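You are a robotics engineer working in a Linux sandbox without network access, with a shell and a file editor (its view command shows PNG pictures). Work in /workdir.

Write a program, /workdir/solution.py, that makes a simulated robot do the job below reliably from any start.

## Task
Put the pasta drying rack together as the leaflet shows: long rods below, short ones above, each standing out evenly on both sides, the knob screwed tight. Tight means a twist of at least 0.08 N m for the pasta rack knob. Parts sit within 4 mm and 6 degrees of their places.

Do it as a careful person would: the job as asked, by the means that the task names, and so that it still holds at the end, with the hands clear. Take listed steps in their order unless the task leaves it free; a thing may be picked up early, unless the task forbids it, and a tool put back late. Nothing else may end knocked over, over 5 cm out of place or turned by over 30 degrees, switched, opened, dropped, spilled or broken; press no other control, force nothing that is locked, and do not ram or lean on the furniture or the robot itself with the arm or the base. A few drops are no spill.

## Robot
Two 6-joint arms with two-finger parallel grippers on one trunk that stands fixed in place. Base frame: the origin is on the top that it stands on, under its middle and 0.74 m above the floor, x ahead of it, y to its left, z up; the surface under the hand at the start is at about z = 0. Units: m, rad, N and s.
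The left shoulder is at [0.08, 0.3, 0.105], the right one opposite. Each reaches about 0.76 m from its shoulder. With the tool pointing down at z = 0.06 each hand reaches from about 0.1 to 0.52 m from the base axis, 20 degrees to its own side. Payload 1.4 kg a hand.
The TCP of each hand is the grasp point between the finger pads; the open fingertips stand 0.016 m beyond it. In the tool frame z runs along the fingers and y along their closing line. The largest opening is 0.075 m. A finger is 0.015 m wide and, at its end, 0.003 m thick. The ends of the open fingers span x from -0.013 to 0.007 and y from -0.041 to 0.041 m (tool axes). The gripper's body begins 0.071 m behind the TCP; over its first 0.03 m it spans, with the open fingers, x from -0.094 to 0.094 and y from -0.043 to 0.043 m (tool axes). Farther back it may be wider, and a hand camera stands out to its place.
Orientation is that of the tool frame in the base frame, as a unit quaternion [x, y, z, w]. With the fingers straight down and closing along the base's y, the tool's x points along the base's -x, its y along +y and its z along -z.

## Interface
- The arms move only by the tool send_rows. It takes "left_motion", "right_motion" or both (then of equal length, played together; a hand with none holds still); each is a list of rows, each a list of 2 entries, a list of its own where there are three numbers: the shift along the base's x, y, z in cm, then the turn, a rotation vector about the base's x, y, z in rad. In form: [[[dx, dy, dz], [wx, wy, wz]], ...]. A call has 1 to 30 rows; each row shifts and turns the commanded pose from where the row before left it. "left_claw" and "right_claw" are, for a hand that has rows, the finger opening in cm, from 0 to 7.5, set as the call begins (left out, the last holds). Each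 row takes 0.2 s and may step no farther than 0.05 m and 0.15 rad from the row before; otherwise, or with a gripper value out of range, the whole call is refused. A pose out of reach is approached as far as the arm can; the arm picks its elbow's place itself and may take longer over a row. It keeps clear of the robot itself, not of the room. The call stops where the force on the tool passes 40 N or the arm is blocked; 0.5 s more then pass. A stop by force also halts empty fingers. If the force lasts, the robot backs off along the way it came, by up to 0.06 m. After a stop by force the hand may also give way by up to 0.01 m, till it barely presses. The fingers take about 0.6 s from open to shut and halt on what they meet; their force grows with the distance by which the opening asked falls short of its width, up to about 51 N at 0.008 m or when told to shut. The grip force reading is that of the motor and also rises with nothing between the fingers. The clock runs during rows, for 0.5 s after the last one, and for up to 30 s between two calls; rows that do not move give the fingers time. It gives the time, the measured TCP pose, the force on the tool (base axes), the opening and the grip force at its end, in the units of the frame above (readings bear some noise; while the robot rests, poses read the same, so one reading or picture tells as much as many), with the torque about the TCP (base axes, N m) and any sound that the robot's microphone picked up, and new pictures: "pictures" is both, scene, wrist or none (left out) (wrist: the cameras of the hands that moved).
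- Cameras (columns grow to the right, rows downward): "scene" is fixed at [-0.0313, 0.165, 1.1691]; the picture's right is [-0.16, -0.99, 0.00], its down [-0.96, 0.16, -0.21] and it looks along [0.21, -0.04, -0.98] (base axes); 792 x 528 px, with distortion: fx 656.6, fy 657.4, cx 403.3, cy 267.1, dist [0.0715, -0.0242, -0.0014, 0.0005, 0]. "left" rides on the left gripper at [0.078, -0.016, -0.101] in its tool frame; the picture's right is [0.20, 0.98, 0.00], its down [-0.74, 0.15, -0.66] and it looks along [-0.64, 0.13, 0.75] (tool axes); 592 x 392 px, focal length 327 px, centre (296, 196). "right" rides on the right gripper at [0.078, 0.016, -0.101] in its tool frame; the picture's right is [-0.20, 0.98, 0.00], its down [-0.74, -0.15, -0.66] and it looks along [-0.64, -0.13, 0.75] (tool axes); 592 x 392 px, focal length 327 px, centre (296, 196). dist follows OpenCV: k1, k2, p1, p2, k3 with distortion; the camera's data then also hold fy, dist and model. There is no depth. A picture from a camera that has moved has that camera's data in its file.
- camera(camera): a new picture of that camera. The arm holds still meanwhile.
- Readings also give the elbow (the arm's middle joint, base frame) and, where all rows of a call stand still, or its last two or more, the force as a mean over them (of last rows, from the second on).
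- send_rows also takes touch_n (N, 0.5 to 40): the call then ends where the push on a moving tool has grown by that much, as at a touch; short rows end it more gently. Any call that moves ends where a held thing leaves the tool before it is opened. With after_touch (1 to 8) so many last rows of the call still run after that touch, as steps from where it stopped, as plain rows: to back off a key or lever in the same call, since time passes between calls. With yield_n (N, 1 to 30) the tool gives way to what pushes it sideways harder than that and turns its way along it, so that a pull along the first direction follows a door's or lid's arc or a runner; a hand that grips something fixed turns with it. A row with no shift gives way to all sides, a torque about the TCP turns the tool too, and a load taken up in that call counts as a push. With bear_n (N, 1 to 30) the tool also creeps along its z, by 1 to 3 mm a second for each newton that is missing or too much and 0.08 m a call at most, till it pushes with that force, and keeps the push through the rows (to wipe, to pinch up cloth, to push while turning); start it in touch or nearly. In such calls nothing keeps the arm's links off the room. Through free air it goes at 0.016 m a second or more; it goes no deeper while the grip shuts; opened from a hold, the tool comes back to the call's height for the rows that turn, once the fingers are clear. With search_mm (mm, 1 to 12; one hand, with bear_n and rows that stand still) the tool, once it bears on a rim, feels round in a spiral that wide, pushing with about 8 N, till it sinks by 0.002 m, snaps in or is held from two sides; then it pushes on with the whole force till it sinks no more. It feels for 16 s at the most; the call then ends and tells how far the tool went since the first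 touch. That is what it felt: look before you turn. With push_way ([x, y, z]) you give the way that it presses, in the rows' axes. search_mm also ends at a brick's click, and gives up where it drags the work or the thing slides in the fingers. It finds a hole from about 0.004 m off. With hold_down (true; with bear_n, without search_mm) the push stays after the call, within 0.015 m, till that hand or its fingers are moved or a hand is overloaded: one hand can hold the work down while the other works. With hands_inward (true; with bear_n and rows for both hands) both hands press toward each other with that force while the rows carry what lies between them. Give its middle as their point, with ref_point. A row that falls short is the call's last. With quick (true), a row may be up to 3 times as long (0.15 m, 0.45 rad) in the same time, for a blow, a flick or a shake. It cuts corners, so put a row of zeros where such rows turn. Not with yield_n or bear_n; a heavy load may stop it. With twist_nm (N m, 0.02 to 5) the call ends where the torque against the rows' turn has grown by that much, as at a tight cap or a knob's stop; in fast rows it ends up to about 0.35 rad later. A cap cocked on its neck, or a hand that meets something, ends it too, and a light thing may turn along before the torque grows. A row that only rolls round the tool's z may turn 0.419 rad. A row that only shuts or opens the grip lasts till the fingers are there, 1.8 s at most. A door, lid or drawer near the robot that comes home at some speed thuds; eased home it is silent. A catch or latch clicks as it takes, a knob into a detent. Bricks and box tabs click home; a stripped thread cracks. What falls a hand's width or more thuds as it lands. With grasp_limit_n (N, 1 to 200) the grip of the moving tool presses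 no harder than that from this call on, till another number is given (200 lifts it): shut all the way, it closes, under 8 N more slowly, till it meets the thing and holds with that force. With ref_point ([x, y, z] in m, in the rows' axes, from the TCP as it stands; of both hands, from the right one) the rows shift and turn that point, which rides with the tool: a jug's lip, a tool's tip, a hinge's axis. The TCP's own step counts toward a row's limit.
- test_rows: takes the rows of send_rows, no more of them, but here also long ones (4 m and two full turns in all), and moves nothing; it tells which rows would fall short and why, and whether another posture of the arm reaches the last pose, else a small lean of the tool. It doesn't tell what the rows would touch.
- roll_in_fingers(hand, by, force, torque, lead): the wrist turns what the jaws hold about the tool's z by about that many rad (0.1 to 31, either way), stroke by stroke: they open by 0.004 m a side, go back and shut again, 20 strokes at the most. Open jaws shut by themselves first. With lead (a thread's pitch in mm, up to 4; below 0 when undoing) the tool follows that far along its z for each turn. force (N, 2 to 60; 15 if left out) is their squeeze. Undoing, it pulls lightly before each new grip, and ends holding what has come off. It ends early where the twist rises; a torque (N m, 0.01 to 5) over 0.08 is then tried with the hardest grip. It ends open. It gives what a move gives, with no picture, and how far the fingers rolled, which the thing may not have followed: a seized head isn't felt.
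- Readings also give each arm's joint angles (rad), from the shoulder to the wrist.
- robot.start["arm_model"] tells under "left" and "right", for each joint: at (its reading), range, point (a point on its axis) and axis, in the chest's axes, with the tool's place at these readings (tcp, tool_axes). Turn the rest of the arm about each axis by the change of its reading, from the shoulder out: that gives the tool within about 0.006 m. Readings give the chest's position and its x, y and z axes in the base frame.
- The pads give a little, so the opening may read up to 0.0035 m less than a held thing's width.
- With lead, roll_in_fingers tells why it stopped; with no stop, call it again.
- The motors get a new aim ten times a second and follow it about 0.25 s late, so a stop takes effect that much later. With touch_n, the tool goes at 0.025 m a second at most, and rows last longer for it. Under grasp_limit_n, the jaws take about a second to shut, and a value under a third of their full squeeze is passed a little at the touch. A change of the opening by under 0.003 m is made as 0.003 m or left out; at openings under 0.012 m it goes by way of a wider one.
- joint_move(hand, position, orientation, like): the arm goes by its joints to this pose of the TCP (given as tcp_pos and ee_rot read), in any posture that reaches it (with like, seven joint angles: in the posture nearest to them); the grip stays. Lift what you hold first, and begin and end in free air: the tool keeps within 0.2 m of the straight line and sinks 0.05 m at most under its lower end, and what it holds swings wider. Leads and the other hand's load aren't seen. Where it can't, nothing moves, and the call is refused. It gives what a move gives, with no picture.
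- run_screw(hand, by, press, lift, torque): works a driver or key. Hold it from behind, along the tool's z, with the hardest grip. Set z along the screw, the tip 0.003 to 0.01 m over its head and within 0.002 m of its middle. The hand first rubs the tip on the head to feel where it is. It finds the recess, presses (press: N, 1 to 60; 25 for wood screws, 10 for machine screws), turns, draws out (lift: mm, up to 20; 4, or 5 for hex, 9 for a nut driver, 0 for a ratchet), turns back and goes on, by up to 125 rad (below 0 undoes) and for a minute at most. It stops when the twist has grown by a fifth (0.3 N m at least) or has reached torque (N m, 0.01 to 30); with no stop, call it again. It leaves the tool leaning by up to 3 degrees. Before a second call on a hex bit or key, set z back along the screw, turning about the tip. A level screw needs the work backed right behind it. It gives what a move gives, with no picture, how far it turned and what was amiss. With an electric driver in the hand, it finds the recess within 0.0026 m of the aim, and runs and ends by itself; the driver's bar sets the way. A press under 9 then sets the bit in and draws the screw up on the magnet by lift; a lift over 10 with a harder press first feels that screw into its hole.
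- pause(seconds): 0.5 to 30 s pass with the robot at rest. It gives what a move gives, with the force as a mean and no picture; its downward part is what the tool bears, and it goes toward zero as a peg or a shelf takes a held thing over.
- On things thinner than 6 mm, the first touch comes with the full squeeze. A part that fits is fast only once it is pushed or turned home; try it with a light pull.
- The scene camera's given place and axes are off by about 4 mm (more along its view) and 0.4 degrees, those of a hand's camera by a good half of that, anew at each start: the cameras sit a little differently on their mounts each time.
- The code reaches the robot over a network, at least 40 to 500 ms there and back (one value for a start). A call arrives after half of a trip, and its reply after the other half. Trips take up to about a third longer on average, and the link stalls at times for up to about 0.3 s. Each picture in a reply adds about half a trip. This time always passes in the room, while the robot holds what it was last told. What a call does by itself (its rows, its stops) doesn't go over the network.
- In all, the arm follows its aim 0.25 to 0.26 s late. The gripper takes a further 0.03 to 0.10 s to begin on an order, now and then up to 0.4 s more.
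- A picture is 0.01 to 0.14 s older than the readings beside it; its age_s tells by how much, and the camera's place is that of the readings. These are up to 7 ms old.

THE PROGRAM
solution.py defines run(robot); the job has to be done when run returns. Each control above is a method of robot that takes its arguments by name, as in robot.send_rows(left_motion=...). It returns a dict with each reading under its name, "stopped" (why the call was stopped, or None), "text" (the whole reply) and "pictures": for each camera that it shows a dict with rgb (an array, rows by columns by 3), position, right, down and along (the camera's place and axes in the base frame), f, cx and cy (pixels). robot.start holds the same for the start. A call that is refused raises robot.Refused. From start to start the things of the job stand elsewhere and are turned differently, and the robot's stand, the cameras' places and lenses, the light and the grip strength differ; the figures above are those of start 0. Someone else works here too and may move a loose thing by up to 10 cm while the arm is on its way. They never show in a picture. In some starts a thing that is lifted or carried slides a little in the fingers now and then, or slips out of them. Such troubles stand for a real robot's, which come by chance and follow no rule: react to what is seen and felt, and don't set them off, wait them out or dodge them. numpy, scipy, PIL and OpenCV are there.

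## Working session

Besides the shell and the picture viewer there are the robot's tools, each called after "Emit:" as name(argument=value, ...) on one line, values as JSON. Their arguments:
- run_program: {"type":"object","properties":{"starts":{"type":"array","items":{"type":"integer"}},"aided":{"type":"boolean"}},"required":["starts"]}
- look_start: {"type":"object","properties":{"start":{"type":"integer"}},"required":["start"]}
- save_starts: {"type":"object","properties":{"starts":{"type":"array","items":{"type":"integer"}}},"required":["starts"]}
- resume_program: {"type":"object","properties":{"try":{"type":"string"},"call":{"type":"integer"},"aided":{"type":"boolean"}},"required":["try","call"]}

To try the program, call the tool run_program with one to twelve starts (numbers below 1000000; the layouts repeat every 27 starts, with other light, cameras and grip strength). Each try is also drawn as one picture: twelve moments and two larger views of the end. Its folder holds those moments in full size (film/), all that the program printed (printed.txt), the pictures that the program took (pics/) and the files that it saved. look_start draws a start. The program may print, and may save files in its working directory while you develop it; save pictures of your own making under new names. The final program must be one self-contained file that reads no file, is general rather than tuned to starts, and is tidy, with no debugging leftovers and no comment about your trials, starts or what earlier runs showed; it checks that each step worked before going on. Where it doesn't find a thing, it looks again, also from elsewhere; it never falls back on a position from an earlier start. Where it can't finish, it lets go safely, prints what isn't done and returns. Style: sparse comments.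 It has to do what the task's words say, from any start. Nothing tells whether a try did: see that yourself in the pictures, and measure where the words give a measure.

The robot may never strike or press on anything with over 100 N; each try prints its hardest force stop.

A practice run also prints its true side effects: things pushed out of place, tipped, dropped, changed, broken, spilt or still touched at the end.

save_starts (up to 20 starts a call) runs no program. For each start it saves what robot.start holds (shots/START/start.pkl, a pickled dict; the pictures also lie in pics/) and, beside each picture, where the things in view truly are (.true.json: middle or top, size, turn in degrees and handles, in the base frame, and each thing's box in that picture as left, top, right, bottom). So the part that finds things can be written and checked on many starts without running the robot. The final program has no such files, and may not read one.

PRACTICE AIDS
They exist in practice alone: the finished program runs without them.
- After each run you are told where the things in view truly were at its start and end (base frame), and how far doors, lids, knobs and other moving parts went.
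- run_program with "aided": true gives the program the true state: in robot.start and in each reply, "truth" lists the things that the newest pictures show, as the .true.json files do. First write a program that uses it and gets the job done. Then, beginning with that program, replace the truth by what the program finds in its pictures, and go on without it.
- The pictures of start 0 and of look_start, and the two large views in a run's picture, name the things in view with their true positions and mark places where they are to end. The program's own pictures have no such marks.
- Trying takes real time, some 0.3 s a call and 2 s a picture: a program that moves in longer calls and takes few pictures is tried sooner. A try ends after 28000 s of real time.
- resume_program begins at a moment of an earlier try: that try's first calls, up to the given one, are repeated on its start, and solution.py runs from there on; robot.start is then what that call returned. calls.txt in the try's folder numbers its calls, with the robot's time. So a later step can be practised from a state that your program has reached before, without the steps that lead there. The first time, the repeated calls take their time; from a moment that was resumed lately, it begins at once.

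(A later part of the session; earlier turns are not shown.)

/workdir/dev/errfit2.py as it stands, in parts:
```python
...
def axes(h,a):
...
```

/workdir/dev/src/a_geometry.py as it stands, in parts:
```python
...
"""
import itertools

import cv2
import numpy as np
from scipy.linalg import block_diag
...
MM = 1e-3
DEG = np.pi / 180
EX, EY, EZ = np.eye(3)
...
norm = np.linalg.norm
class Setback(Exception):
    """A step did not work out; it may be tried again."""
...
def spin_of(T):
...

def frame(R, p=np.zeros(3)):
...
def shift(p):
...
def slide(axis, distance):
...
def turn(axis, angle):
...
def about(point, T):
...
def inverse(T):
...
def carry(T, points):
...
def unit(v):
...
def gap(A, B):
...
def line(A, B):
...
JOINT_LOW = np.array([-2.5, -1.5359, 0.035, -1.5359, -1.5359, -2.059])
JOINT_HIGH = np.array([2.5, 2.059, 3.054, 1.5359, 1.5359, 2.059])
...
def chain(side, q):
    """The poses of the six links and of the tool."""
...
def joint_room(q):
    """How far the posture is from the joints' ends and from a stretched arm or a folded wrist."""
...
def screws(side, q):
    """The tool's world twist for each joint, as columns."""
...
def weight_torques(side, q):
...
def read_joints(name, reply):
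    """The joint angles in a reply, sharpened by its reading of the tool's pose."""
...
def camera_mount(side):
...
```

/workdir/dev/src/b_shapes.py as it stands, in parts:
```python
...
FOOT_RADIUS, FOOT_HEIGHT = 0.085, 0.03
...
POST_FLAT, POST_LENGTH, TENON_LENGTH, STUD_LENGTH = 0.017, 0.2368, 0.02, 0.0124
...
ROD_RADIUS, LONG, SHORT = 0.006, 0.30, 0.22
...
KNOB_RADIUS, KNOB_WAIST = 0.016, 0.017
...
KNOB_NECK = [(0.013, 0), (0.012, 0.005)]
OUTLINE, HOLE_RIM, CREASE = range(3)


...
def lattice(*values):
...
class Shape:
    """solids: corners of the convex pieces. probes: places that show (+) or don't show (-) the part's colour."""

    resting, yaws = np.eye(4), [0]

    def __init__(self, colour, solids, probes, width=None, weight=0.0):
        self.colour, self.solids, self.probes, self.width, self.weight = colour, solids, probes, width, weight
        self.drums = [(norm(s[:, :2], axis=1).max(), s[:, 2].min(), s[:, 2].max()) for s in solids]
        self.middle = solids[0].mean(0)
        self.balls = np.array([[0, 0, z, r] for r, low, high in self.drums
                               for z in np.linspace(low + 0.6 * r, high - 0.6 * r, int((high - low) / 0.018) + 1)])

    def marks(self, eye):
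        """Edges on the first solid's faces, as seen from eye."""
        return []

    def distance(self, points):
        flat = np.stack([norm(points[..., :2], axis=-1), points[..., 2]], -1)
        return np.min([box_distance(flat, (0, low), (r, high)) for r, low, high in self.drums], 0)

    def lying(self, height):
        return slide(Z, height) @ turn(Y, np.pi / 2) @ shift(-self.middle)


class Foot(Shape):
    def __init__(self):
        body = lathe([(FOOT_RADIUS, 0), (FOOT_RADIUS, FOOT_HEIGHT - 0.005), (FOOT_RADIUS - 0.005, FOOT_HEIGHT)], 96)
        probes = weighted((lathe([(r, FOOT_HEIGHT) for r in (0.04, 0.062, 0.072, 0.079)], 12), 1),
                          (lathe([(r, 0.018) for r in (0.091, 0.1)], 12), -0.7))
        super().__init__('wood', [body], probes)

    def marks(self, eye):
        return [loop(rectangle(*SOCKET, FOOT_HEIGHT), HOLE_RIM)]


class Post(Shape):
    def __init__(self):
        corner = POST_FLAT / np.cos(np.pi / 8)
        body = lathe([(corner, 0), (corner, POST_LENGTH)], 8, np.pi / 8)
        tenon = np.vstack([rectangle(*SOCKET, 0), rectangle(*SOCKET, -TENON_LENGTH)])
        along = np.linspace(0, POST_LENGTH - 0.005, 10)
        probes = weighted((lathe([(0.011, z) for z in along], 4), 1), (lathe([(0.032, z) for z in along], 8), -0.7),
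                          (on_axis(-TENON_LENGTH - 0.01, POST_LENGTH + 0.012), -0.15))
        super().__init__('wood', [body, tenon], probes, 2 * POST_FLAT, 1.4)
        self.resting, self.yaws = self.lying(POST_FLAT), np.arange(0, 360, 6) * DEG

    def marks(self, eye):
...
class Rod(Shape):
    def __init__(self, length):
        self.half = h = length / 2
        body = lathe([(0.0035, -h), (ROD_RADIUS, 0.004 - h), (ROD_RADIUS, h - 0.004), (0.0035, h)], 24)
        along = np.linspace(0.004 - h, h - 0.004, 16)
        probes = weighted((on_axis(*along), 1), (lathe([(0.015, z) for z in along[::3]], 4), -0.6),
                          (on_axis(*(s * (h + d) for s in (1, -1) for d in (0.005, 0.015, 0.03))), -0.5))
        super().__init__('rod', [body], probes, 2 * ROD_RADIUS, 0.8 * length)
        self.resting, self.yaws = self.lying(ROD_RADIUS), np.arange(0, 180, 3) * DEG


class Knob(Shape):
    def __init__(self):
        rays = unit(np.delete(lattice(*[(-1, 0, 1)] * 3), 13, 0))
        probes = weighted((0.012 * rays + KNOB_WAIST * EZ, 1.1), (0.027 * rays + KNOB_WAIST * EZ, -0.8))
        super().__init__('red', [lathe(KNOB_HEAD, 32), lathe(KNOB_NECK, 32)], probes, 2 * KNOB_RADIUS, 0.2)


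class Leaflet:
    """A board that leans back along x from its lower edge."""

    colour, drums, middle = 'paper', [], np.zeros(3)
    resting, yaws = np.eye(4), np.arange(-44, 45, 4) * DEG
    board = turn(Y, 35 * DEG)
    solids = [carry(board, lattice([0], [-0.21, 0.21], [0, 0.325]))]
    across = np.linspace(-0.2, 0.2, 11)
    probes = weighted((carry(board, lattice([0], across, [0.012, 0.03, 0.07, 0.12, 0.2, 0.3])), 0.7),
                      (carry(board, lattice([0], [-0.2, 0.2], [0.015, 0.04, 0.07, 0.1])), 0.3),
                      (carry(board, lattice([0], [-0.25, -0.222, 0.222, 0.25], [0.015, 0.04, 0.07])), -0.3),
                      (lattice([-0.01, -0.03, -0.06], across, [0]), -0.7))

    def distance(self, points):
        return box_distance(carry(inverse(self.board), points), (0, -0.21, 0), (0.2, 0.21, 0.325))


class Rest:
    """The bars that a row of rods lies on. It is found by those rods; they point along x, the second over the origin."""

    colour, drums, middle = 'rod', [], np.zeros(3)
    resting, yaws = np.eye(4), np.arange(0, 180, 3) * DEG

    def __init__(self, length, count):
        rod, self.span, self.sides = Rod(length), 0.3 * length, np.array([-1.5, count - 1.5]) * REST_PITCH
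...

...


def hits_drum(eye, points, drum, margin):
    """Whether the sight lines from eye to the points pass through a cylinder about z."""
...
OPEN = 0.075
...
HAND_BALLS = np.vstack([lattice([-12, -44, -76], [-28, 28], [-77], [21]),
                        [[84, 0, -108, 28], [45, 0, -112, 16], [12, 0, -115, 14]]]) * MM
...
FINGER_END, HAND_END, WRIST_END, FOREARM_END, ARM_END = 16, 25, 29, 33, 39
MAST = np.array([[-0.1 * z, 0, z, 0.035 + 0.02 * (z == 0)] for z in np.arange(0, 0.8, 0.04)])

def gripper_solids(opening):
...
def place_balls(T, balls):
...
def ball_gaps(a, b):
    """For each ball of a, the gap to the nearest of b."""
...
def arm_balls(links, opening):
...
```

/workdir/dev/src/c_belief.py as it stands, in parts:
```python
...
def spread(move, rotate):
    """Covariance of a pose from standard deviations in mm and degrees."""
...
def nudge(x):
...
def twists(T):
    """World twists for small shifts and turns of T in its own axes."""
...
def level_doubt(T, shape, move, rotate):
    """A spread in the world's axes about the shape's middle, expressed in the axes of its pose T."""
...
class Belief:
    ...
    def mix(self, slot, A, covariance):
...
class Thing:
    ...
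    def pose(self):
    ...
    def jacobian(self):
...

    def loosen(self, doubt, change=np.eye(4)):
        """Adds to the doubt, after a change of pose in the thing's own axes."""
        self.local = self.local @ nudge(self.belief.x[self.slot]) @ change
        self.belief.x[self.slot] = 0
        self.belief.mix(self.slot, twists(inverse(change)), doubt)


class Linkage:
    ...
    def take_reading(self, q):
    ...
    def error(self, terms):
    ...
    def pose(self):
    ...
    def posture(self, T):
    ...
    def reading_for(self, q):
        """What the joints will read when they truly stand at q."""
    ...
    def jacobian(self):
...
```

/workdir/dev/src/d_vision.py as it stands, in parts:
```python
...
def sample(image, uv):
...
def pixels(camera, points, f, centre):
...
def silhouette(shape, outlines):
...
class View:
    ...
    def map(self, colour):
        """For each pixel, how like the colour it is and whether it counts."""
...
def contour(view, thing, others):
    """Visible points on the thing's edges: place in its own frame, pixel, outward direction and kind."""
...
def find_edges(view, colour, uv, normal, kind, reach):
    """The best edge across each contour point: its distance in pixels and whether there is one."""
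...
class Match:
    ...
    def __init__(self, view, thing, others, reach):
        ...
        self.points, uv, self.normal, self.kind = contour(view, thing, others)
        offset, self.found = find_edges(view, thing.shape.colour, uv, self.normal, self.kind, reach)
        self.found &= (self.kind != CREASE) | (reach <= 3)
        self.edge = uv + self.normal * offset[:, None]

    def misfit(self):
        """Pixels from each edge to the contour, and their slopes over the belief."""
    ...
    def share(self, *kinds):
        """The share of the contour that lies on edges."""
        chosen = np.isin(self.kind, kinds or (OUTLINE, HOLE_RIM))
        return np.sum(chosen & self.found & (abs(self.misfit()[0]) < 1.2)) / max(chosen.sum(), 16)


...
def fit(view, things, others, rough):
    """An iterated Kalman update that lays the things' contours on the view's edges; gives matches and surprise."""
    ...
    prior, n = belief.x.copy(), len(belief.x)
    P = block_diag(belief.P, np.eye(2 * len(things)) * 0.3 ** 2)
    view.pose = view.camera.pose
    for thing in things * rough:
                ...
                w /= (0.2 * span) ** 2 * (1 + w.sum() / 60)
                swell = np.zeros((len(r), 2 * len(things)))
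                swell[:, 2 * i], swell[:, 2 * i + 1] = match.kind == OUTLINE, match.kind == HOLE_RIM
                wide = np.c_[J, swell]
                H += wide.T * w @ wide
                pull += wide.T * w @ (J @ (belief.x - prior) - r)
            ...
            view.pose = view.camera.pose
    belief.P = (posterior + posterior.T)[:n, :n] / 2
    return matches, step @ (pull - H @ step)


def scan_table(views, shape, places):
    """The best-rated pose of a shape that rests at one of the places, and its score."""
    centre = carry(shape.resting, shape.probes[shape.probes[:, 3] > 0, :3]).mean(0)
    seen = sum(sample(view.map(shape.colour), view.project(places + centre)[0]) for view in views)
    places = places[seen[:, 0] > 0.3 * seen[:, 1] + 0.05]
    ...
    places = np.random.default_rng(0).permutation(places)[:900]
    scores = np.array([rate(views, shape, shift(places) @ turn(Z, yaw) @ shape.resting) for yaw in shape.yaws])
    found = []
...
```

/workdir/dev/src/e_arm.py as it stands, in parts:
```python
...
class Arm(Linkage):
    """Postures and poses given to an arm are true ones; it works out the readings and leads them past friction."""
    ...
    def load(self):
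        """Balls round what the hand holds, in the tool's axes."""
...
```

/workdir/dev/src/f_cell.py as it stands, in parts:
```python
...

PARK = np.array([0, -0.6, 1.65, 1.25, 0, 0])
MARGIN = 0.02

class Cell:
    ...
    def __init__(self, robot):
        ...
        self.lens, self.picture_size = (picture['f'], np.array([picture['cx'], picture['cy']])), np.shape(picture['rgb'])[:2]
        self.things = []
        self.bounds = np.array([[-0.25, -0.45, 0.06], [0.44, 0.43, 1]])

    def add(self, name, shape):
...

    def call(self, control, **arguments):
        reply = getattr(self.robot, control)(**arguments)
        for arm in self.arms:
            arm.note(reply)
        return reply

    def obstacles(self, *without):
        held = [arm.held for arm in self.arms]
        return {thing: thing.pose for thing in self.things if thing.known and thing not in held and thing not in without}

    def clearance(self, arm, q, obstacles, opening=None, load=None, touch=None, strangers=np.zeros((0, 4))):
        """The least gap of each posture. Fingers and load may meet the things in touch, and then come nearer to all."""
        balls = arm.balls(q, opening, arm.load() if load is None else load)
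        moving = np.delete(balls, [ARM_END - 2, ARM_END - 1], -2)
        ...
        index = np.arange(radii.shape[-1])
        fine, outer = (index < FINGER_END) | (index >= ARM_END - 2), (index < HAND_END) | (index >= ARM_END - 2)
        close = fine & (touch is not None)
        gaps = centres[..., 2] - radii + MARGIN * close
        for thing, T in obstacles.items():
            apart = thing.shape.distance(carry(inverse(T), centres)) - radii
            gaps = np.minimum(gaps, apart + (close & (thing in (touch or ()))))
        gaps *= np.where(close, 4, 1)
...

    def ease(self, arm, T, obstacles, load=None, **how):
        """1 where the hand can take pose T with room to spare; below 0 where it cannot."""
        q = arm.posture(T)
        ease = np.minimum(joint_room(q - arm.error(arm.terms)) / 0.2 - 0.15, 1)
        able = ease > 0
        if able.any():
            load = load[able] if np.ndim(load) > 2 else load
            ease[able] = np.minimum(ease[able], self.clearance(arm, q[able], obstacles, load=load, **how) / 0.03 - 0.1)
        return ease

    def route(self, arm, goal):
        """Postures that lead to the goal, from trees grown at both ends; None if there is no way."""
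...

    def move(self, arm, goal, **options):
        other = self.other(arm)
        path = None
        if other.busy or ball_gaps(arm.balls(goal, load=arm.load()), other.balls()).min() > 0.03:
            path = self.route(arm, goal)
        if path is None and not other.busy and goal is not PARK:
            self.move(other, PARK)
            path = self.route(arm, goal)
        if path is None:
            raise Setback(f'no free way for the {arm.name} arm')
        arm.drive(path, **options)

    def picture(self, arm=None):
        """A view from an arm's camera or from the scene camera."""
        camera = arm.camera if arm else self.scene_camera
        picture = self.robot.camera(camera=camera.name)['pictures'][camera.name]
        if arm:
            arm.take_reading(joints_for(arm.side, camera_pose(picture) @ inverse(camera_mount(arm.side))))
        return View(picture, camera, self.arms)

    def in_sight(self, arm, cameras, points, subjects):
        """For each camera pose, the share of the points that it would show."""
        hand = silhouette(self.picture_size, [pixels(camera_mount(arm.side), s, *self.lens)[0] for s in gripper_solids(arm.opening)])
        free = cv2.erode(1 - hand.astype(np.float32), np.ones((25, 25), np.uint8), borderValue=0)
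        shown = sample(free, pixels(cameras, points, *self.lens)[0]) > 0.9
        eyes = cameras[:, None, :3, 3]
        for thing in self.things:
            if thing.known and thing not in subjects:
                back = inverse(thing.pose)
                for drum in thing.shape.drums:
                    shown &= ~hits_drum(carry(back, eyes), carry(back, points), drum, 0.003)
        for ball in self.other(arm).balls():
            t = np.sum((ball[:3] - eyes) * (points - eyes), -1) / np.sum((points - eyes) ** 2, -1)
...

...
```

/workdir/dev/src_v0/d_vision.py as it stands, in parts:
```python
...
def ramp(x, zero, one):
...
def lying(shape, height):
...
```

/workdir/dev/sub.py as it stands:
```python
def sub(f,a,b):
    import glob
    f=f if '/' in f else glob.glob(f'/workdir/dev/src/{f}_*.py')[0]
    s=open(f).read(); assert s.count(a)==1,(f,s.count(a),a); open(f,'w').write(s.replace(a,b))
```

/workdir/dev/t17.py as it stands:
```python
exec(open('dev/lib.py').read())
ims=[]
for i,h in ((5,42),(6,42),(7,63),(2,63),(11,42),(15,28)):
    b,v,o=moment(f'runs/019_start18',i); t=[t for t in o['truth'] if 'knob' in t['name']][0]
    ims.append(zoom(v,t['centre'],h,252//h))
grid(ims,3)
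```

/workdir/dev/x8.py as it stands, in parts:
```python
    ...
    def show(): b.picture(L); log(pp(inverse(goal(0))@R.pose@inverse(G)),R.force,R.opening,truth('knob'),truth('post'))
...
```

```bash
cd /workdir; cut -d']' -f2 runs/025_start18/log.txt
```

```text
 roll  -0.0   5.2  -3.8   5.1  -2.2   2.0 |  -0.3   5.7  -5.2   5.3  -3.8   1.5 |  -0.1   4.9  -5.6   6.1  -3.9   2.2
 roll   2.0   5.2  -3.8   5.1  -0.2  37.0 |   1.6   5.1  -3.6   4.4   0.6  38.6 |   0.8   4.8  -6.1   7.1  -1.2  37.6
 roll   2.0   5.2  -0.8   0.1  -0.2   9.0 |   0.7   5.6  -1.3   1.6  -0.7   7.6 |   0.0   3.9  -0.3   1.3  -1.6   8.9
 roll  -0.0   5.2  -0.8   0.1  -0.2  35.0 |   1.5   4.3   0.8  -0.1   1.6  35.9 |  -1.1   4.6  -1.6   2.0  -2.5  34.5
 roll  -0.0   5.2   1.2   0.1  -2.2   5.0 |  -1.9   4.8  -0.6   1.7  -3.4   4.0 |  -1.7   5.1  -2.1   2.0  -3.2   4.5
 roll   2.0   5.2   1.2   0.1  -0.2  40.0 |   2.5   3.3   2.1  -2.1   2.2  41.0 |   1.2   3.7  -0.6   1.6  -1.5  39.9
 roll  -2.0   5.2   1.2   0.1  -0.2   2.0 |  -0.3   5.3  -1.5   2.1   1.4   3.5 |  -1.8   3.5  -0.1   1.7  -2.4   2.7
 roll  -0.0   5.2   1.2   1.1  -0.2  37.0 |  -0.5   5.3  -1.8   2.4  -0.9  37.2 |  -1.0   3.2   0.3   1.7  -1.7  37.3
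 j1 8   2.0   5.2   1.2   1.1  -0.2   7.0 |  -0.0   4.8   1.0   0.1  -1.2   7.1 |   0.7   4.6  -1.4   2.6  -0.4   8.2
 j1 10   2.0   5.2   1.2   1.1  -0.2   7.0 |  -0.0   4.8   1.0   0.1  -1.2   7.1 |   0.7   4.5  -0.9   2.3  -0.4   8.2
 j1 12  -0.0   5.2   1.2   1.1  -0.2   3.0 |  -1.1   6.2  -0.5   2.1  -1.0   3.7 |  -0.5   4.1   0.3   2.4  -1.3   4.5
 j1 14  -0.0   6.2   1.2   1.1  -0.2   3.0 |  -0.8   6.2  -0.5   2.1  -0.8   4.0 |  -0.5   4.1   0.3   2.4  -1.4   4.4
 j1 16  -0.0   6.2   1.2   1.1  -0.2   3.0 |  -1.0   6.1  -0.0   1.7  -1.7   2.0 |  -0.4   4.4   0.4   2.1  -1.4   4.3
 j1 18  -0.0   6.2   1.2   0.1  -0.2   3.0 |  -0.6   6.0   0.5   1.3  -1.5   2.2 |  -0.4   4.1   1.2   1.9  -1.5   4.2
 j1 20  -0.0  13.2   1.2   1.1  -0.2   3.0 |  -1.1  13.0   0.5   0.5  -1.0   3.7 |  -1.3  11.9  -0.0   2.2  -1.7   4.3
 j1 22  -0.0  13.2   1.2   1.1  -0.2   3.0 |  -0.8  13.0   0.5   0.5  -0.8   4.0 |  -1.3  12.2  -0.3   2.0  -1.7   4.3
 j1 24  -0.0  13.2   1.2   0.1  -0.2   5.0 |  -0.8  12.9   1.0   0.1  -0.8   4.0 |  -1.3  12.2   0.1   1.7  -1.7   4.3
 j1 26  -0.0  18.2   1.2   1.1  -0.2   3.0 |  -0.8  19.7   0.4   1.1  -0.8   3.9 |  -1.0  19.2  -0.2   2.0  -1.6   4.5
 j1 28  -0.0  20.2   1.2   0.1  -0.2   3.0 |  -1.1  19.7   0.4   1.1  -1.0   3.7 |  -1.0  19.6  -0.6   1.9  -1.5   4.6
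 j1 30  -0.0  20.2   1.2   0.1  -0.2   3.0 |  -1.1  19.7   0.4   1.1  -1.0   3.7 |  -1.3  19.6  -0.6   2.0  -1.7   4.4
 j1 32  -0.0  24.2   1.2   0.1  -0.2   3.0 |  -0.8  24.3  -1.6   2.9  -0.8   3.9 |  -0.6  22.5   0.6   1.3  -1.3   4.7
 j1 34  -0.0  24.2   1.2   0.1  -0.2   3.0 |  -0.8  24.7  -1.9   2.9  -0.8   3.9 |  -0.6  22.6   0.5   1.4  -1.2   4.7
 j0 6   2.0  24.2   1.2   0.1  -0.2   3.0 |   1.9  25.2  -1.6   2.0  -1.4   4.7 |   2.6  22.4   0.3   1.2  -1.3   4.4
 j0 10   3.0  24.2   1.2   1.1  -0.2   3.0 |   2.7  25.3  -2.1   2.4  -1.6   3.5 |   3.4  22.3  -0.1   1.4  -1.4   4.2
 j0 14   9.0  24.2   1.2   0.1  -0.2   3.0 |   8.1  25.0  -3.5   4.1  -1.9   2.4 |   8.4  22.6  -0.4   1.7  -1.5   4.0
 j0 18  14.0  24.2   1.2   0.1  -0.2   3.0 |  14.8  25.0  -3.1   3.7   1.4   3.2 |  13.3  21.7   0.1   1.6  -2.0   3.8
 j0 22  16.0  24.2  -0.8   0.1  -0.2   3.0 |  16.0  23.6  -0.6  -0.1   0.5   4.8 |  14.8  22.0  -0.1   1.5  -1.9   3.9
 j0 26  21.0  24.2  -0.8   0.1  -0.2   3.0 |  21.7  22.5   0.8  -0.4   0.4   4.0 |  20.8  21.7   0.1   1.4  -1.1   4.4
 j0 30  26.0  24.2  -0.8   0.1  -0.2   3.0 |  25.9  22.7   0.7  -0.4   0.1   4.0 |  25.0  22.0  -0.9   2.0  -1.0   4.3
 j0 34  30.0  24.2  -0.8   0.1  -0.2   3.0 |  29.7  23.2   0.2  -0.4   2.1   4.7 |  28.8  21.9  -0.4   1.7  -0.8   4.4
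 j0 38  33.0  24.2  -0.8   0.1  -0.2   3.0 |  33.0  22.7   0.2  -0.0   1.1   4.0 |  32.8  21.6  -0.1   1.4  -0.9   4.7
 j0 42  37.0  24.2  -0.8   0.1  -0.2   3.0 |  36.8  23.0  -0.4   0.4   0.5   3.8 |  36.3  22.3  -1.1   1.7  -1.0   4.3
```

```bash
cd /workdir; cat > dev/t22.py <<'E'
exec(open('dev/lib.py').read())
np.set_printoptions(precision=0,formatter={'float':lambda x:f'{x:5.1f}'})
def feats(side,q,way):
    tau=weight_torques(side,q); T=chain(side,q)[6]; J=twists(shift(-T[:3,3]))@screws(side,q)
    return np.c_[np.linalg.solve(J,block_diag(np.eye(3),T[:3,:3])),np.diag(way),np.diag(way*abs(tau))[:,1:4],np.diag(tau)[:,1:4]],J
for s in (18,2,6,14):
  D=pickle.load(open(f'runs/024_start{s}/fr.pkl','rb'))
  for sd in (1,-1):
    A=[];y=[];W=[];Js=[]
    for side,q0,aims,q1,F,Tq in D:
        if side!=sd: continue
        way=(aims[-2]-aims[-1])/Arm.FRICTION; H,J=feats(side,q1,way); A.append(H); y.append((aims[-2]-q1)*1e3); W.append(np.where((abs(way)>0.9)&(abs(q1-q0)>0.004),1,0.3)); Js.append(J)
    A,y,W,Js=map(np.array,(A,y,W,Js)); M=(A*W[...,None]).reshape(-1,A.shape[-1]); lam=np.r_[np.ones(6)*0.1,np.ones(6)*0.01,1,300,5,1,1,1]
    th=np.linalg.solve(M.T@M+np.diag(lam),M.T@(y*W).ravel()); r=y-A@th
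    print(s,sd,th[:6],th[6:12],th[12:]); print('      res',r.std(0),(Js@r[...,None])[...,0].std(0))
E
python dev/t22.py
```

```text
18 1 [ -0.9  -0.2   0.8   0.1  -1.4  -0.8] [  5.8   5.2   9.1  11.1   9.2   6.9] [  1.1   0.0  -0.9  -0.2  -0.6   0.1]
      res [  1.7   2.9   4.3   4.3   3.1   2.8] [  0.5   0.6   1.0   3.0   3.3   2.1]
18 -1 [ -0.6  -0.3   0.3  -1.1   1.9  -0.9] [  5.5   7.6   8.4   9.4  10.7   7.1] [  0.8   0.0   0.4  -0.7   0.1  -2.2]
      res [  3.4   2.7   3.1   3.7   4.4   3.8] [  0.7   0.8   1.0   3.6   3.2   2.4]
2 1 [  0.3  -0.5  -0.4  -0.3  -0.5   0.6] [  5.8   6.3   9.3  12.2   9.4   7.2] [  1.2  -0.1  -0.7  -0.5  -0.5   2.3]
      res [  2.5   2.8   5.2   4.8   3.1   3.4] [  0.7   0.7   1.3   3.2   3.2   2.8]
2 -1 [  1.3   0.5  -0.5   0.9  -1.5   0.2] [  6.1   4.4   9.8  12.1   8.1   7.9] [  1.4   0.0  -1.2  -0.2  -0.5   3.7]
      res [  3.7   3.2   3.7   5.4   4.6   5.1] [  0.9   0.7   0.8   3.7   2.3   3.4]
6 1 [  0.9  -0.4  -1.0  -0.2  -0.1   0.5] [  5.8   5.4   7.7  12.2  10.9   7.0] [  1.1   0.0   0.4  -0.9   0.1   0.0]
      res [  2.7   3.2   5.1   5.1   3.1   3.2] [  1.0   0.7   1.4   4.1   3.2   2.6]
6 -1 [  0.7   0.1   0.4  -0.0  -1.2  -0.4] [  5.2   4.3   8.5  10.0  11.2   8.5] [  1.2   0.1   1.0  -0.6  -0.2   2.9]
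      res [  3.0   3.5   4.0   4.6   3.9   4.1] [  0.9   0.6   1.0   3.2   3.9   2.6]
14 1 [ -0.4   1.3   0.5   0.2  -1.1  -0.4] [  6.2   3.9   9.8  10.1   9.7   7.2] [  1.3  -0.0   0.1  -0.1  -0.7   0.6]
      res [  3.3   4.0   5.1   4.6   3.8   3.9] [  0.8   0.8   1.4   3.9   3.4   2.7]
14 -1 [  0.0  -0.3   0.2  -0.6   0.3  -0.7] [  4.9   7.4   9.7  12.0  11.2   7.9] [  0.7  -0.0   1.1  -0.5  -0.3   3.0]
      res [  3.2   3.7   4.3   3.4   4.2   4.0] [  0.7   0.6   1.0   2.6   3.4   3.1]
```

```bash
cd /workdir; cp -r dev/src dev/src_v1; python - <<'E'
exec(open('dev/sub.py').read())
sub('a','import itertools\n','import itertools\nfrom collections import namedtuple\nfrom functools import cache\n')
# ---- shapes
sub('b','''    """solids: corners of the convex pieces. probes: places that show (+) or don't show (-) the part's colour."""

    resting, yaws = np.eye(4), [0]

    def __init__(self, colour, solids, probes, width=None, weight=0.0):
        self.colour, self.solids, self.probes, self.width, self.weight = colour, solids, probes, width, weight
''','''    """What a part looks like and how it can be held.

    solids: corners of its convex pieces. probes: places that show (+) or don't show (-) its colour.
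    restings, yaws: how it can lie on the table. symmetries: turns that change nothing.
    holds: poses of a hand on it. jaws: that hand's opening as it comes and as it holds.
    """

    restings, yaws, symmetries = [np.eye(4)], [0], turn(Z, np.array([0, np.pi]))

    def __init__(self, colour, solids, probes, width=0.0, weight=0.0):
        self.colour, self.solids, self.probes, self.width, self.weight = colour, solids, probes, width, weight
        self.jaws = width + 0.026, 0
''')
sub('b','''        return slide(Z, height) @ turn(Y, np.pi / 2) @ shift(-self.middle)
''','''        return slide(Z, height) @ turn(Y, np.pi / 2) @ shift(-self.middle)

    def set_holds(self, places, leans, depths, cost, rolls=(0,)):
        """Holds across the axis: at places along it (mm), leaning (degrees), with the axis so far beyond the TCP (mm)."""
        place, lean, depth, roll, flip = (lattice(places, leans, depths, rolls, (0, 180)) * [MM, DEG, MM, DEG, DEG]).T
        holds = slide(Z, place) @ turn(Z, roll) @ turn(Y, np.pi / 2 + lean) @ turn(Z, flip) @ slide(Z, -depth)
        fits = (self.distance(carry(holds, HAND_BALLS[:, :3])) - HAND_BALLS[:, 3]).min(1) > 0.004
        self.holds, self.costs = holds[fits], (cost(place, lean) + 40 * (depth - depth.min()))[fits]
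''')
sub('b','''        super().__init__('wood', [body], probes)
''','''        super().__init__('wood', [body], probes)
        lean = np.array([-15, 0, 15]) * DEG
        self.holds = slide(Z, FOOT_HEIGHT) @ turn(Y, np.pi - lean) @ shift([0.003, 0, -0.006])  # fingertips in the socket
        self.costs, self.jaws = abs(lean), (0, 0.007)
''')
sub('b','''        self.resting, self.yaws = self.lying(POST_FLAT), np.arange(0, 360, 6) * DEG
''','''        self.restings, self.yaws = self.lying(POST_FLAT) @ turn(Z, np.arange(4) * np.pi / 4), np.arange(0, 360, 6) * DEG
        self.set_holds((115, 145, 175, 200, 220), (0, 12, 28, 42), [3], rolls=(0, 45, 90, 135),
                       cost=lambda place, lean: 3 * (place - 0.115) + 0.1 * lean)

    def lookalikes(self, T):
        return [T @ about(self.middle, turn(X, end) @ turn(Z, roll * np.pi / 4)) for end in (0, np.pi) for roll in range(4)]
''')
sub('b','''        self.resting, self.yaws = self.lying(ROD_RADIUS), np.arange(0, 180, 3) * DEG
''','''        self.restings, self.yaws = [self.lying(ROD_RADIUS)], np.arange(0, 180, 3) * DEG
        self.symmetries = np.concatenate([ALL_ROUND, ALL_ROUND @ turn(X, np.pi)])
        self.set_holds(-np.linspace(48, h / MM - 16, 5), (-42, -28, -14, 0, 14, 28, 42), (3, 11),
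                       cost=lambda place, lean: 0.5 * abs(place) + 0.2 * abs(lean))

    def lookalikes(self, T):
        return [T]
''')
sub('b','''probes, 2 * KNOB_RADIUS, 0.2)
''','''probes, 2 * KNOB_RADIUS, 0.2)
        self.restings, self.symmetries = [np.eye(4), self.lying(KNOB_RADIUS)], ALL_ROUND
        self.set_holds([KNOB_WAIST / MM], (5, 15, 25, 35, 45, 52, 60, 75, 90), [1], cost=lambda place, lean: 0 * lean)

    def lookalikes(self, T):
        turns = [np.eye(4), turn(X, np.pi), *ALL_ROUND[::2] @ turn(Y, np.pi / 2)]
        return [shift(carry(T, self.middle)) @ R @ shift(-self.middle) for R in turns]
''')
sub('b','OUTLINE, HOLE_RIM, CREASE = range(3)\n','ALL_ROUND = turn(Z, np.arange(0, 360, 15) * DEG)\nOUTLINE, HOLE_RIM, CREASE = range(3)\n')
sub('b','resting, yaws = np.eye(4), np.arange(-44','restings, yaws = [np.eye(4)], np.arange(-44')
sub('b','resting, yaws = np.eye(4), np.arange(0, 180','restings, yaws = [np.eye(4)], np.arange(0, 180')
sub('b','MAST = np','NO_BALLS = np.zeros((0, 4))\nMAST = np')
s=open('dev/src/d_vision.py').read().replace('shape.resting,','resting,').replace('shape.resting)','resting)').replace('shape.resting\n','resting\n').replace('    centre = carry(resting','    resting = shape.restings[0]\n    centre = carry(resting'); open('dev/src/d_vision.py','w').write(s)
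# ---- belief
sub('c','''    def loosen(self, doubt, change=np.eye(4)):
        """Adds to the doubt, after a change of pose in the thing's own axes."""
        self.local = self.local @ nudge(self.belief.x[self.slot]) @ change
        self.belief.x[self.slot] = 0
        self.belief.mix(self.slot, twists(inverse(change)), doubt)
''','''    def loosen(self, doubt):
        self.belief.P[self.slot, self.slot] += doubt

    def displace(self, change):
        """Changes the pose in the thing's own axes."""
        self.local = self.local @ nudge(self.belief.x[self.slot]) @ change
        self.belief.x[self.slot] = 0
        self.belief.mix(self.slot, twists(inverse(change)), spread(0, 0))

    def seen_from(self, other):
        return inverse(other.pose) @ self.pose

    def doubt_from(self, other, point=np.zeros(3)):
        """Standard deviations, along its own axes, of a point of the thing relative to another thing."""
        J = np.linalg.solve(twists(self.pose @ shift(point)), self.jacobian() - other.jacobian())[:3]
        return np.sqrt(np.diag(J @ self.belief.P @ J.T))
''')
E
cat > dev/src/e_arm.py <<'E'
# ---------------------------------------------------------------- moving one arm

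class Arm(Linkage):
    """Postures and poses given to an arm are true ones; it works out the readings and leads them past friction."""

    FRICTION = np.array([5.7, 5.5, 9, 11, 10, 7.4]) * 1e-3
    LOAD_FRICTION = np.array([0, 1.1, 0, 0, 0, 0]) * 1e-3
    DROOP = np.array([0, 0.4, 0.3, 0, 0, 0]) * 1e-3
    STIFFNESS = np.array([80, 80, 80, 20, 20, 20])

    def __init__(self, cell, name):
        super().__init__(cell.belief, name, read_joints(name, cell.robot.start))
        self.cell, self.held, self.busy, self.claim = cell, None, False, NO_BALLS
        self.note(cell.robot.start)
        self.aim, self.aim_doubt = chain(self.side, self.read)[6], 1

    def note(self, reply):
        self.take_reading(read_joints(self.name, reply))
        self.opening = reply[self.name + '_gripper_width']

    def load(self):
        """Balls round what the hand holds, in the tool's axes."""
        return place_balls(self.held.seen_from(self), self.held.shape.balls) if self.held else NO_BALLS

    def balls(self, q=None, opening=None, load=NO_BALLS):
        links = self.links(self.joints if q is None else q)
        return np.concatenate([arm_balls(links, self.opening if opening is None else opening), place_balls(links[6], load)], -2)

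    def room(self, T):
        return joint_room(self.posture(T) - self.error(self.terms)) / 0.2 - 0.15

    def holding(self, T):
        """The pose of the hand that puts what it holds at T."""
        return T @ inverse(self.held.seen_from(self))

    def lost_hold(self):
        return self.held is not None and self.opening < self.held.shape.width - 0.007

    def send(self, aims, opening=None):
        rows = []
        for aim in aims:
            row = np.array([(aim - self.aim)[:3, 3] * 100, spin_of(aim @ inverse(self.aim))])
            pieces = int(max(norm(row[0]) / 4.9, norm(row[1]) / 0.148)) + 1
            rows += [(row / pieces).tolist()] * pieces
            self.aim = aim
        claw = {} if opening is None else {self.name + '_claw': opening * 100}
        for i in range(0, len(rows), 30):
            reply = self.cell.robot.send_rows(**{self.name + '_motion': rows[i:i + 30]}, **claw)
            for arm in self.cell.arms:
                arm.note(reply)
            if reply['stopped'] or 'out of reach' in reply['text']:
                self.aim, self.aim_doubt = chain(self.side, self.read)[6], 20
                raise Setback(f"the {self.name} arm stopped: {reply['stopped'] or 'out of reach'}")
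            if self.lost_hold():
                raise Setback(f'the {self.held.name} has left the fingers')

    def set_jaws(self, opening):
        self.send([self.aim] * 3, opening)

    def aim_for(self, q, way, press=0):
        """The aim that brings the joints to q when they come the given way (+1, -1, or 0 to rest), pressing down (N)."""
        torque, T = weight_torques(self.side, q), chain(self.side, q)[6]
        point = carry(T @ self.held.local, self.held.shape.middle) if self.held else T[:3, 3]
        lift = (self.held.shape.weight if self.held else 0) - press
        lead = ((self.FRICTION + self.LOAD_FRICTION * abs(torque)) * way - self.DROOP * torque
                + np.r_[EZ, np.cross(point, EZ)] @ screws(self.side, q) * lift / self.STIFFNESS)
        return chain(self.side, np.clip(self.reading_for(q) + lead, JOINT_LOW + 0.005, JOINT_HIGH - 0.005))[6]

    def learn(self, T, drift=0.1):
        """Takes a part of what a free move missed pose T by as an error in the record of the robot's aim."""
        self.aim_doubt = gain = (self.aim_doubt + drift) / (self.aim_doubt + drift + 1)
        off = inverse(T) @ self.pose
        self.aim = self.aim @ nudge(gain * np.r_[off[:3, 3].clip(-0.008, 0.008), spin_of(off).clip(-0.03, 0.03)])

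    def drive(self, path, pace=1.0, opening=None, press=0):
        """Follows a dense path of postures, easing in and out."""
        path = np.vstack([self.joints, path])
        tools = chain(self.side, path)[6]
        far, wide = gap(tools[:-1], tools[1:])
        time = np.r_[0, np.cumsum(np.max([far / 0.04, wide / 0.13, abs(np.diff(path, axis=0)).max(1) / 0.15], 0) + 1e-9)] / pace
        steps = np.cumsum(np.r_[0.3, 0.7, np.ones(int(time[-1])), 0.7, 0.3, 0.1])
        stops = np.array([np.interp(steps / steps[-1] * time[-1], time, joint) for joint in path.T]).T
        aims, way = [], np.zeros(6)
        for i, (before, q) in enumerate(zip(np.vstack([path[0], stops]), stops)):
            way = np.clip(way + (q - before) / 0.002, -1, 1)
            aims.append(self.aim_for(q, way, min(press, 6 * (i + 1))))
        self.send(aims + [aims[-1]] * (3 if press > 6 else 1) + [self.aim_for(path[-1], 0)], opening)

    def follow(self, poses, pace=0.5, **options):
        path = self.posture(poses)
        if joint_room(path).min() < -0.08:
            raise Setback(f'the {self.name} arm cannot go that way')
        self.drive(path, pace, **options)

    def glide(self, T, pace=0.5, **options):
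        self.follow(line(self.pose, T), pace, **options)

    def settle(self, T, within, onward, point=np.zeros(3), tries=6):
        """Comes at pose T again and again, each joint from the same side, until a point of the hand is on its line."""
        goal = self.posture(T)
        run_up = goal - self.posture(shift(-0.005 * onward) @ T)
        way = np.where(run_up < -0.001, -1, 1)
        run_up = way * np.clip(abs(run_up), 0.008, 0.04)
        for _ in range(tries):
            off = carry(self.pose, point) - carry(T, point)
            if norm(off - 0.7 * (off @ onward) * onward) < within and gap(self.pose, T)[1] < 0.015:
                break
            if gap(self.pose, T)[0] > 0.004 or gap(self.pose, T)[1] > 0.03:
                self.glide(T, 0.3)
            else:
                self.send([self.aim_for(goal - run_up, -way)] * 2
                          + [self.aim_for(goal - run_up * s, way) for s in (0.8, 0.4, 0.1, 0, 0)] + [self.aim_for(goal, 0.5 * way)])
            self.learn(T, 0.6)


E
python - <<'E'
exec(open('/workdir/dev/sub.py').read())
sub('f','''    def call(self, control, **arguments):
        reply = getattr(self.robot, control)(**arguments)
        for arm in self.arms:
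            arm.note(reply)
        return reply

    def obstacles(self, *without):
        held = [arm.held for arm in self.arms]
        return {thing: thing.pose for thing in self.things if thing.known and thing not in held and thing not in without}
''','''    def obstacles(self, *without, rack_move=np.eye(4)):
        without = [*without, *(arm.held for arm in self.arms)]
        return {thing: rack_move @ thing.pose if thing in self.rack else thing.pose
                for thing in self.things if thing.known and thing not in without}
''')
sub('f','        self.things = []\n','        self.things, self.rack = [], []\n')
sub('f','''strangers=np.zeros((0, 4))):
        """The least gap of each posture. Fingers and load may meet the things in touch, and then come nearer to all."""
''','''strangers=NO_BALLS):
        """The least gap of each posture. Given things that the load may touch, it and the fingers may come near to all."""
''')
sub('f','''        fine, outer = (index < FINGER_END) | (index >= ARM_END - 2), (index < HAND_END) | (index >= ARM_END - 2)
        close = fine & (touch is not None)
        gaps = centres[..., 2] - radii + MARGIN * close
''','''        carried = index >= ARM_END - 2
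        close, outer = ((index < FINGER_END) | carried) & (touch is not None), (index < HAND_END) | carried
        gaps = centres[..., 2] - radii + close * (0.004 + carried)
''')
sub('f','apart + (close & (thing in (touch or ())))','apart + carried * (thing in (touch or ()))')
sub('f','''        """1 where the hand can take pose T with room to spare; below 0 where it cannot."""
        q = arm.posture(T)
        ease = np.minimum(joint_room(q - arm.error(arm.terms)) / 0.2 - 0.15, 1)
        able = ease > 0
        if able.any():
            load = load[able] if np.ndim(load) > 2 else load
            ease[able] = np.minimum(ease[able], self.clearance(arm, q[able], obstacles, load=load, **how) / 0.03 - 0.1)
        return ease
''','''        """Near 1 where the hand can take pose T with room to spare; below 0 where it cannot."""
        ease = arm.room(T)
        able = ease > 0
        if able.any():
            load = load[able] if np.ndim(load) > 2 else load
            ease[able] = np.minimum(ease[able], self.clearance(arm, arm.posture(T[able]), obstacles, load=load, **how) / 0.03 - 0.1)
        return np.tanh(ease)
''')
s=open('/workdir/dev/src/f_cell.py').read()
i,j=s.index('    def move(self'),s.index('    def picture(self')
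s=s[:i]+'''    def move(self, arm, goal, **options):
        other = self.other(arm)
        self.make_room(other, arm.balls(goal, load=arm.load()))
        path = self.route(arm, goal)
        if path is None and not other.busy:
            self.park(other, arm.balls(goal, load=arm.load()))
            path = self.route(arm, goal)
        if path is None:
            raise Setback(f'no free way for the {arm.name} arm')
        arm.drive(path, **options)
        arm.learn(arm.links(goal)[6])

    def make_room(self, arm, balls):
        if not arm.busy and ball_gaps(arm.balls()[:ARM_END - 3], balls).min() < 0.025:
            self.park(arm, balls)

    def park(self, arm, balls=NO_BALLS):
        other = self.other(arm)
        postures = PARKS * [arm.side, 1, 1, 1, 1, 1]
        gaps = self.clearance(arm, postures, self.obstacles(), strangers=np.vstack([other.balls(load=other.load()), other.claim, balls]))
        for goal in postures[np.argsort(-np.minimum(gaps, 0.035), kind='stable')[:4]]:
            path = self.route(arm, goal)
            if path is not None:
                return arm.drive(path)
        raise Setback(f'the {arm.name} arm cannot get out of the way')

    def reserve(self, arm, poses):
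        """Keeps the other arm away from where this one is going to work."""
        arm.claim = np.vstack(arm.balls(arm.posture(np.array(poses)), OPEN, arm.load()))
        self.make_room(self.other(arm), arm.claim)

'''+s[j:]
i=s.index('    def in_sight(')
s=s[:i]+'''    def in_sight(self, arm, cameras, points):
        """For each camera pose, the share of the points that it would show."""
        hand = silhouette(self.picture_size, [pixels(camera_mount(arm.side), s, *self.lens)[0] for s in gripper_solids(OPEN)])
        free = cv2.erode(1 - hand.astype(np.float32), np.ones((25, 25), np.uint8), borderValue=0)
        shown = sample(free, pixels(cameras, points, *self.lens)[0]) > 0.9
        eyes = cameras[:, None, :3, 3]
        for thing in self.things:
            for drum in thing.shape.drums * thing.known:
                back = inverse(thing.pose)
                own = thing.shape.distance(carry(back, points)) < 0.005
                shown &= own | ~hits_drum(carry(back, eyes), carry(back, points), drum, 0.003)
        for ball in self.other(arm).balls():
            t = np.sum((ball[:3] - eyes) * (points - eyes), -1) / np.sum((points - eyes) ** 2, -1)
            shown &= norm(eyes + (points - eyes) * t.clip(0, 1)[..., None] - ball[:3], axis=-1) > ball[3]
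        return shown.mean(1)

    def viewpoint(self, arm, points, distance, dislike):
        """A posture from which the arm's camera shows the points, and its cost."""
        n, middle, other = 16000, points.mean(0), self.other(arm)
        f, centre = self.lens
        rays = unit(np.c_[(self.dice.uniform((190, 45), (400, 190), (n, 2)) - centre) / f, np.ones(n)])
        R = Rotation.from_quat(self.dice.normal(size=(n, 4))).as_matrix()
        cameras = frame(R, middle - (R @ rays[..., None])[..., 0] * self.dice.uniform(*distance, (n, 1)))
        tools = cameras @ inverse(arm.camera.seen_from(arm))
        strangers = np.vstack([other.balls(load=other.load()), other.claim])
        ease = self.ease(arm, tools, self.obstacles(), opening=OPEN, strangers=strangers)
        cameras, tools, ease = cameras[ease > 0.45], tools[ease > 0.45], ease[ease > 0.45]
        if not len(tools):
            return None, np.inf
        q, sight = arm.posture(tools), cameras[:, :3, 3] - middle
        strain = 0.5 * (1 - ease) + 0.2 * norm(q - arm.joints, axis=1) + ramp(abs(q[:, 0]), 1.1, 1.7) + ramp(tools[:, 2, 2], 0.1, 0.6)
        cost = 4 * (1 - self.in_sight(arm, cameras, points)) + 3 * norm(sight, axis=1) + strain + dislike(unit(sight), q)
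        return q[cost.argmin()], cost.min()

    def look_at(self, points, distance, dislike, arm=None):
        """Takes the given arm, or the better of the free ones, to where it sees the points."""
        arms = [arm] if arm else [free for free in self.arms if not free.busy]
        for extra in (0, 0.05, 0.1, 0.2):
            offers = [(*self.viewpoint(a, points, np.add(distance, extra), dislike), a) for a in arms]
            q, _, arm = min(offers, key=lambda offer: offer[1])
            if q is not None and self.route(arm, q) is not None:
                self.move(arm, q, opening=OPEN)
                return self.picture(arm)
        raise Setback('no place to look from')

    def look_round(self, points, axis, slant, sights, distance=(0.13, 0.38)):
        """Looks at a slant to the axis, from a side that the list of sights does not hold yet, and adds it."""
        def dislike(sight, _):
            alike = [(unit(np.cross(sight, axis)) @ unit(np.cross(old, axis))) ** 2 + 0.3 * sight @ old for old in sights]
            return 2.5 * abs(sight @ axis - slant) + 2.5 * sum(alike) / max(len(sights), 1)

        view = self.look_at(points, distance, dislike)
        sights.append(unit(view.pose[:3, 3] - points.mean(0)))
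        return view

    def jolt(self, thing):
        """Allows for the thing having slid in the fingers, or having been pushed a little."""
        if thing.parent in self.arms:
            thing.loosen(level_doubt(thing.pose, thing.shape, 5, 5))
        else:
            thing = self.rack[0] if thing in self.rack else thing
            thing.loosen(level_doubt(thing.pose, thing.shape, [8, 8, 0], [0, 0, 5]))

    def track(self, view, *things):
        """Fits the things to the view; gives the matches of those that it really shows."""
        before, known = self.belief.state, [thing for thing in self.things if thing.known]
        view.pose = view.camera.pose
        things = [thing for thing in things if np.sum(contour(view, thing, known)[3] == OUTLINE) > 8]

        def attempt(rough, jolted=None):
            self.belief.state = before
            if jolted:
                self.jolt(jolted)
            matches, surprise = fit(view, things, known, rough)
            worst = min(matches, key=lambda match: match.share(OUTLINE))
            merit = sum(match.share() for match in matches) - surprise / 200 - 0.15 * bool(jolted)
            return merit, worst, surprise, matches, self.belief.state

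        while things:
            results = [attempt(True), attempt(False)]
            _, worst, surprise, *_ = max(results, key=lambda result: result[0])
            if worst.share() < 0.7 or surprise > 30:
                results.append(attempt(True, worst.thing))
            _, worst, surprise, matches, self.belief.state = max(results, key=lambda result: result[0])
            view.pose = view.camera.pose
            if worst.share(OUTLINE) > 0.5 and surprise < 60:
                return {match.thing: match for match in matches}
            things.remove(worst.thing)
        self.belief.state = before
        view.pose = view.camera.pose
        return {}


'''
open('/workdir/dev/src/f_cell.py','w').write(s)
sub('f','PARK = np.array([0, -0.6, 1.65, 1.25, 0, 0])\n','''PARKS = np.array([[swung, *fold, 0, 0] for fold in ((-0.6, 1.65, 1.25), (-0.8, 1.3, 1.3), (-0.5, 0.7, 1.3))
                  for swung in (0, 0.5, 1, 1.5)])
''')
sub('d','''        chosen = np.isin(self.kind, kinds or (OUTLINE, HOLE_RIM))
        return np.sum(chosen & self.found & (abs(self.misfit()[0]) < 1.2)) / max(chosen.sum(), 16)
''','''        chosen = np.isin(self.kind, kinds or (OUTLINE, HOLE_RIM))
        return np.sum(chosen & self.found & (abs(self.offset) < 1.2)) / max(chosen.sum(), 14)
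''')
sub('d','''        offset, self.found = find_edges(view, thing.shape.colour, uv, self.normal, self.kind, reach)
        self.found &= (self.kind != CREASE) | (reach <= 3)
        self.edge = uv + self.normal * offset[:, None]
''','''        self.offset, self.found = find_edges(view, thing.shape.colour, uv, self.normal, self.kind, reach)
        self.found &= (self.kind != CREASE) | (reach <= 3)
        self.edge = uv + self.normal * self.offset[:, None]
''')
sub('d','''    belief.P = (posterior + posterior.T)[:n, :n] / 2
''','''    belief.P = (posterior + posterior.T)[:n, :n] / 2
    for match in matches:
        match.offset = -match.misfit()[0]
''')
sub('d','''    P = block_diag(belief.P, np.eye(2 * len(things)) * 0.3 ** 2)
''','''    P = block_diag(belief.P, np.eye(3 * len(things)))
''')
sub('d','''                swell = np.zeros((len(r), 2 * len(things)))
                swell[:, 2 * i], swell[:, 2 * i + 1] = match.kind == OUTLINE, match.kind == HOLE_RIM
                wide = np.c_[J, swell]
''','''                wide = np.c_[J, np.kron(np.eye(len(things))[i], match.flaws)]
''')
sub('d','''        self.edge = uv + self.normal * self.offset[:, None]
''','''        self.edge = uv + self.normal * self.offset[:, None]
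        # Outlines and holes may look a little too wide, and the whole thing a little too large.
        spokes = uv - uv.sum(0) / max(len(uv), 1)
        larger = np.sum(spokes * self.normal, 1) / norm(spokes, axis=1).max(initial=1)
        size = np.hypot(0.3, 0.2 * MM * view.f / norm(carry(thing.pose, self.points) - view.pose[:3, 3], axis=1))
        self.flaws = np.c_[self.kind == OUTLINE, self.kind == HOLE_RIM, larger] * size[:, None]
''')
E
python - <<'E'
import json,glob
for t in json.load(open(glob.glob('/workdir/shots/18/pics/*scene*.true.json')[0]))['things']: print(t['name'],t['size'])
E
```

```text
pasta rack foot [0.17, 0.17, 0.03]
pasta rack post [0.034, 0.034, 0.27]
long drying rod [0.3, 0.012, 0.012]
long drying rod [0.3, 0.012, 0.012]
long drying rod [0.3, 0.012, 0.012]
long drying rod [0.3, 0.012, 0.012]
short drying rod [0.22, 0.012, 0.012]
short drying rod [0.22, 0.012, 0.012]
short drying rod [0.22, 0.012, 0.012]
pasta rack knob [0.032, 0.032, 0.031]
long rod rest [0.196, 0.174, 0.018]
pasta rack leaflet [0.42, 0.193, 0.265]
short rod rest [0.148, 0.128, 0.018]
```

```bash
cd /workdir; tail -3 runs/016_start18/log.txt | cut -c1-250; grep -n "def score" -B8 -A14 dev/t15.py dev/t17.py 2>/dev/null | cut -c1-220 | head -50
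```

```text
[39 366s] 0.167 [ 11.6   0.5 -33.9   0.2   6.5  -0.6] [ 1.6  9.4 -3.9] [([0.333, 0.033, 0.144], 97.0, 1)] [([0.328, 0.07, 0.085], -83.0, 1)]
[39 366s] CHECKPOINT in
[42 370s] [([0.331, 0.033, 0.144], 97.0, 0)] [([0.327, 0.07, 0.084], -83.0, 2)]
```

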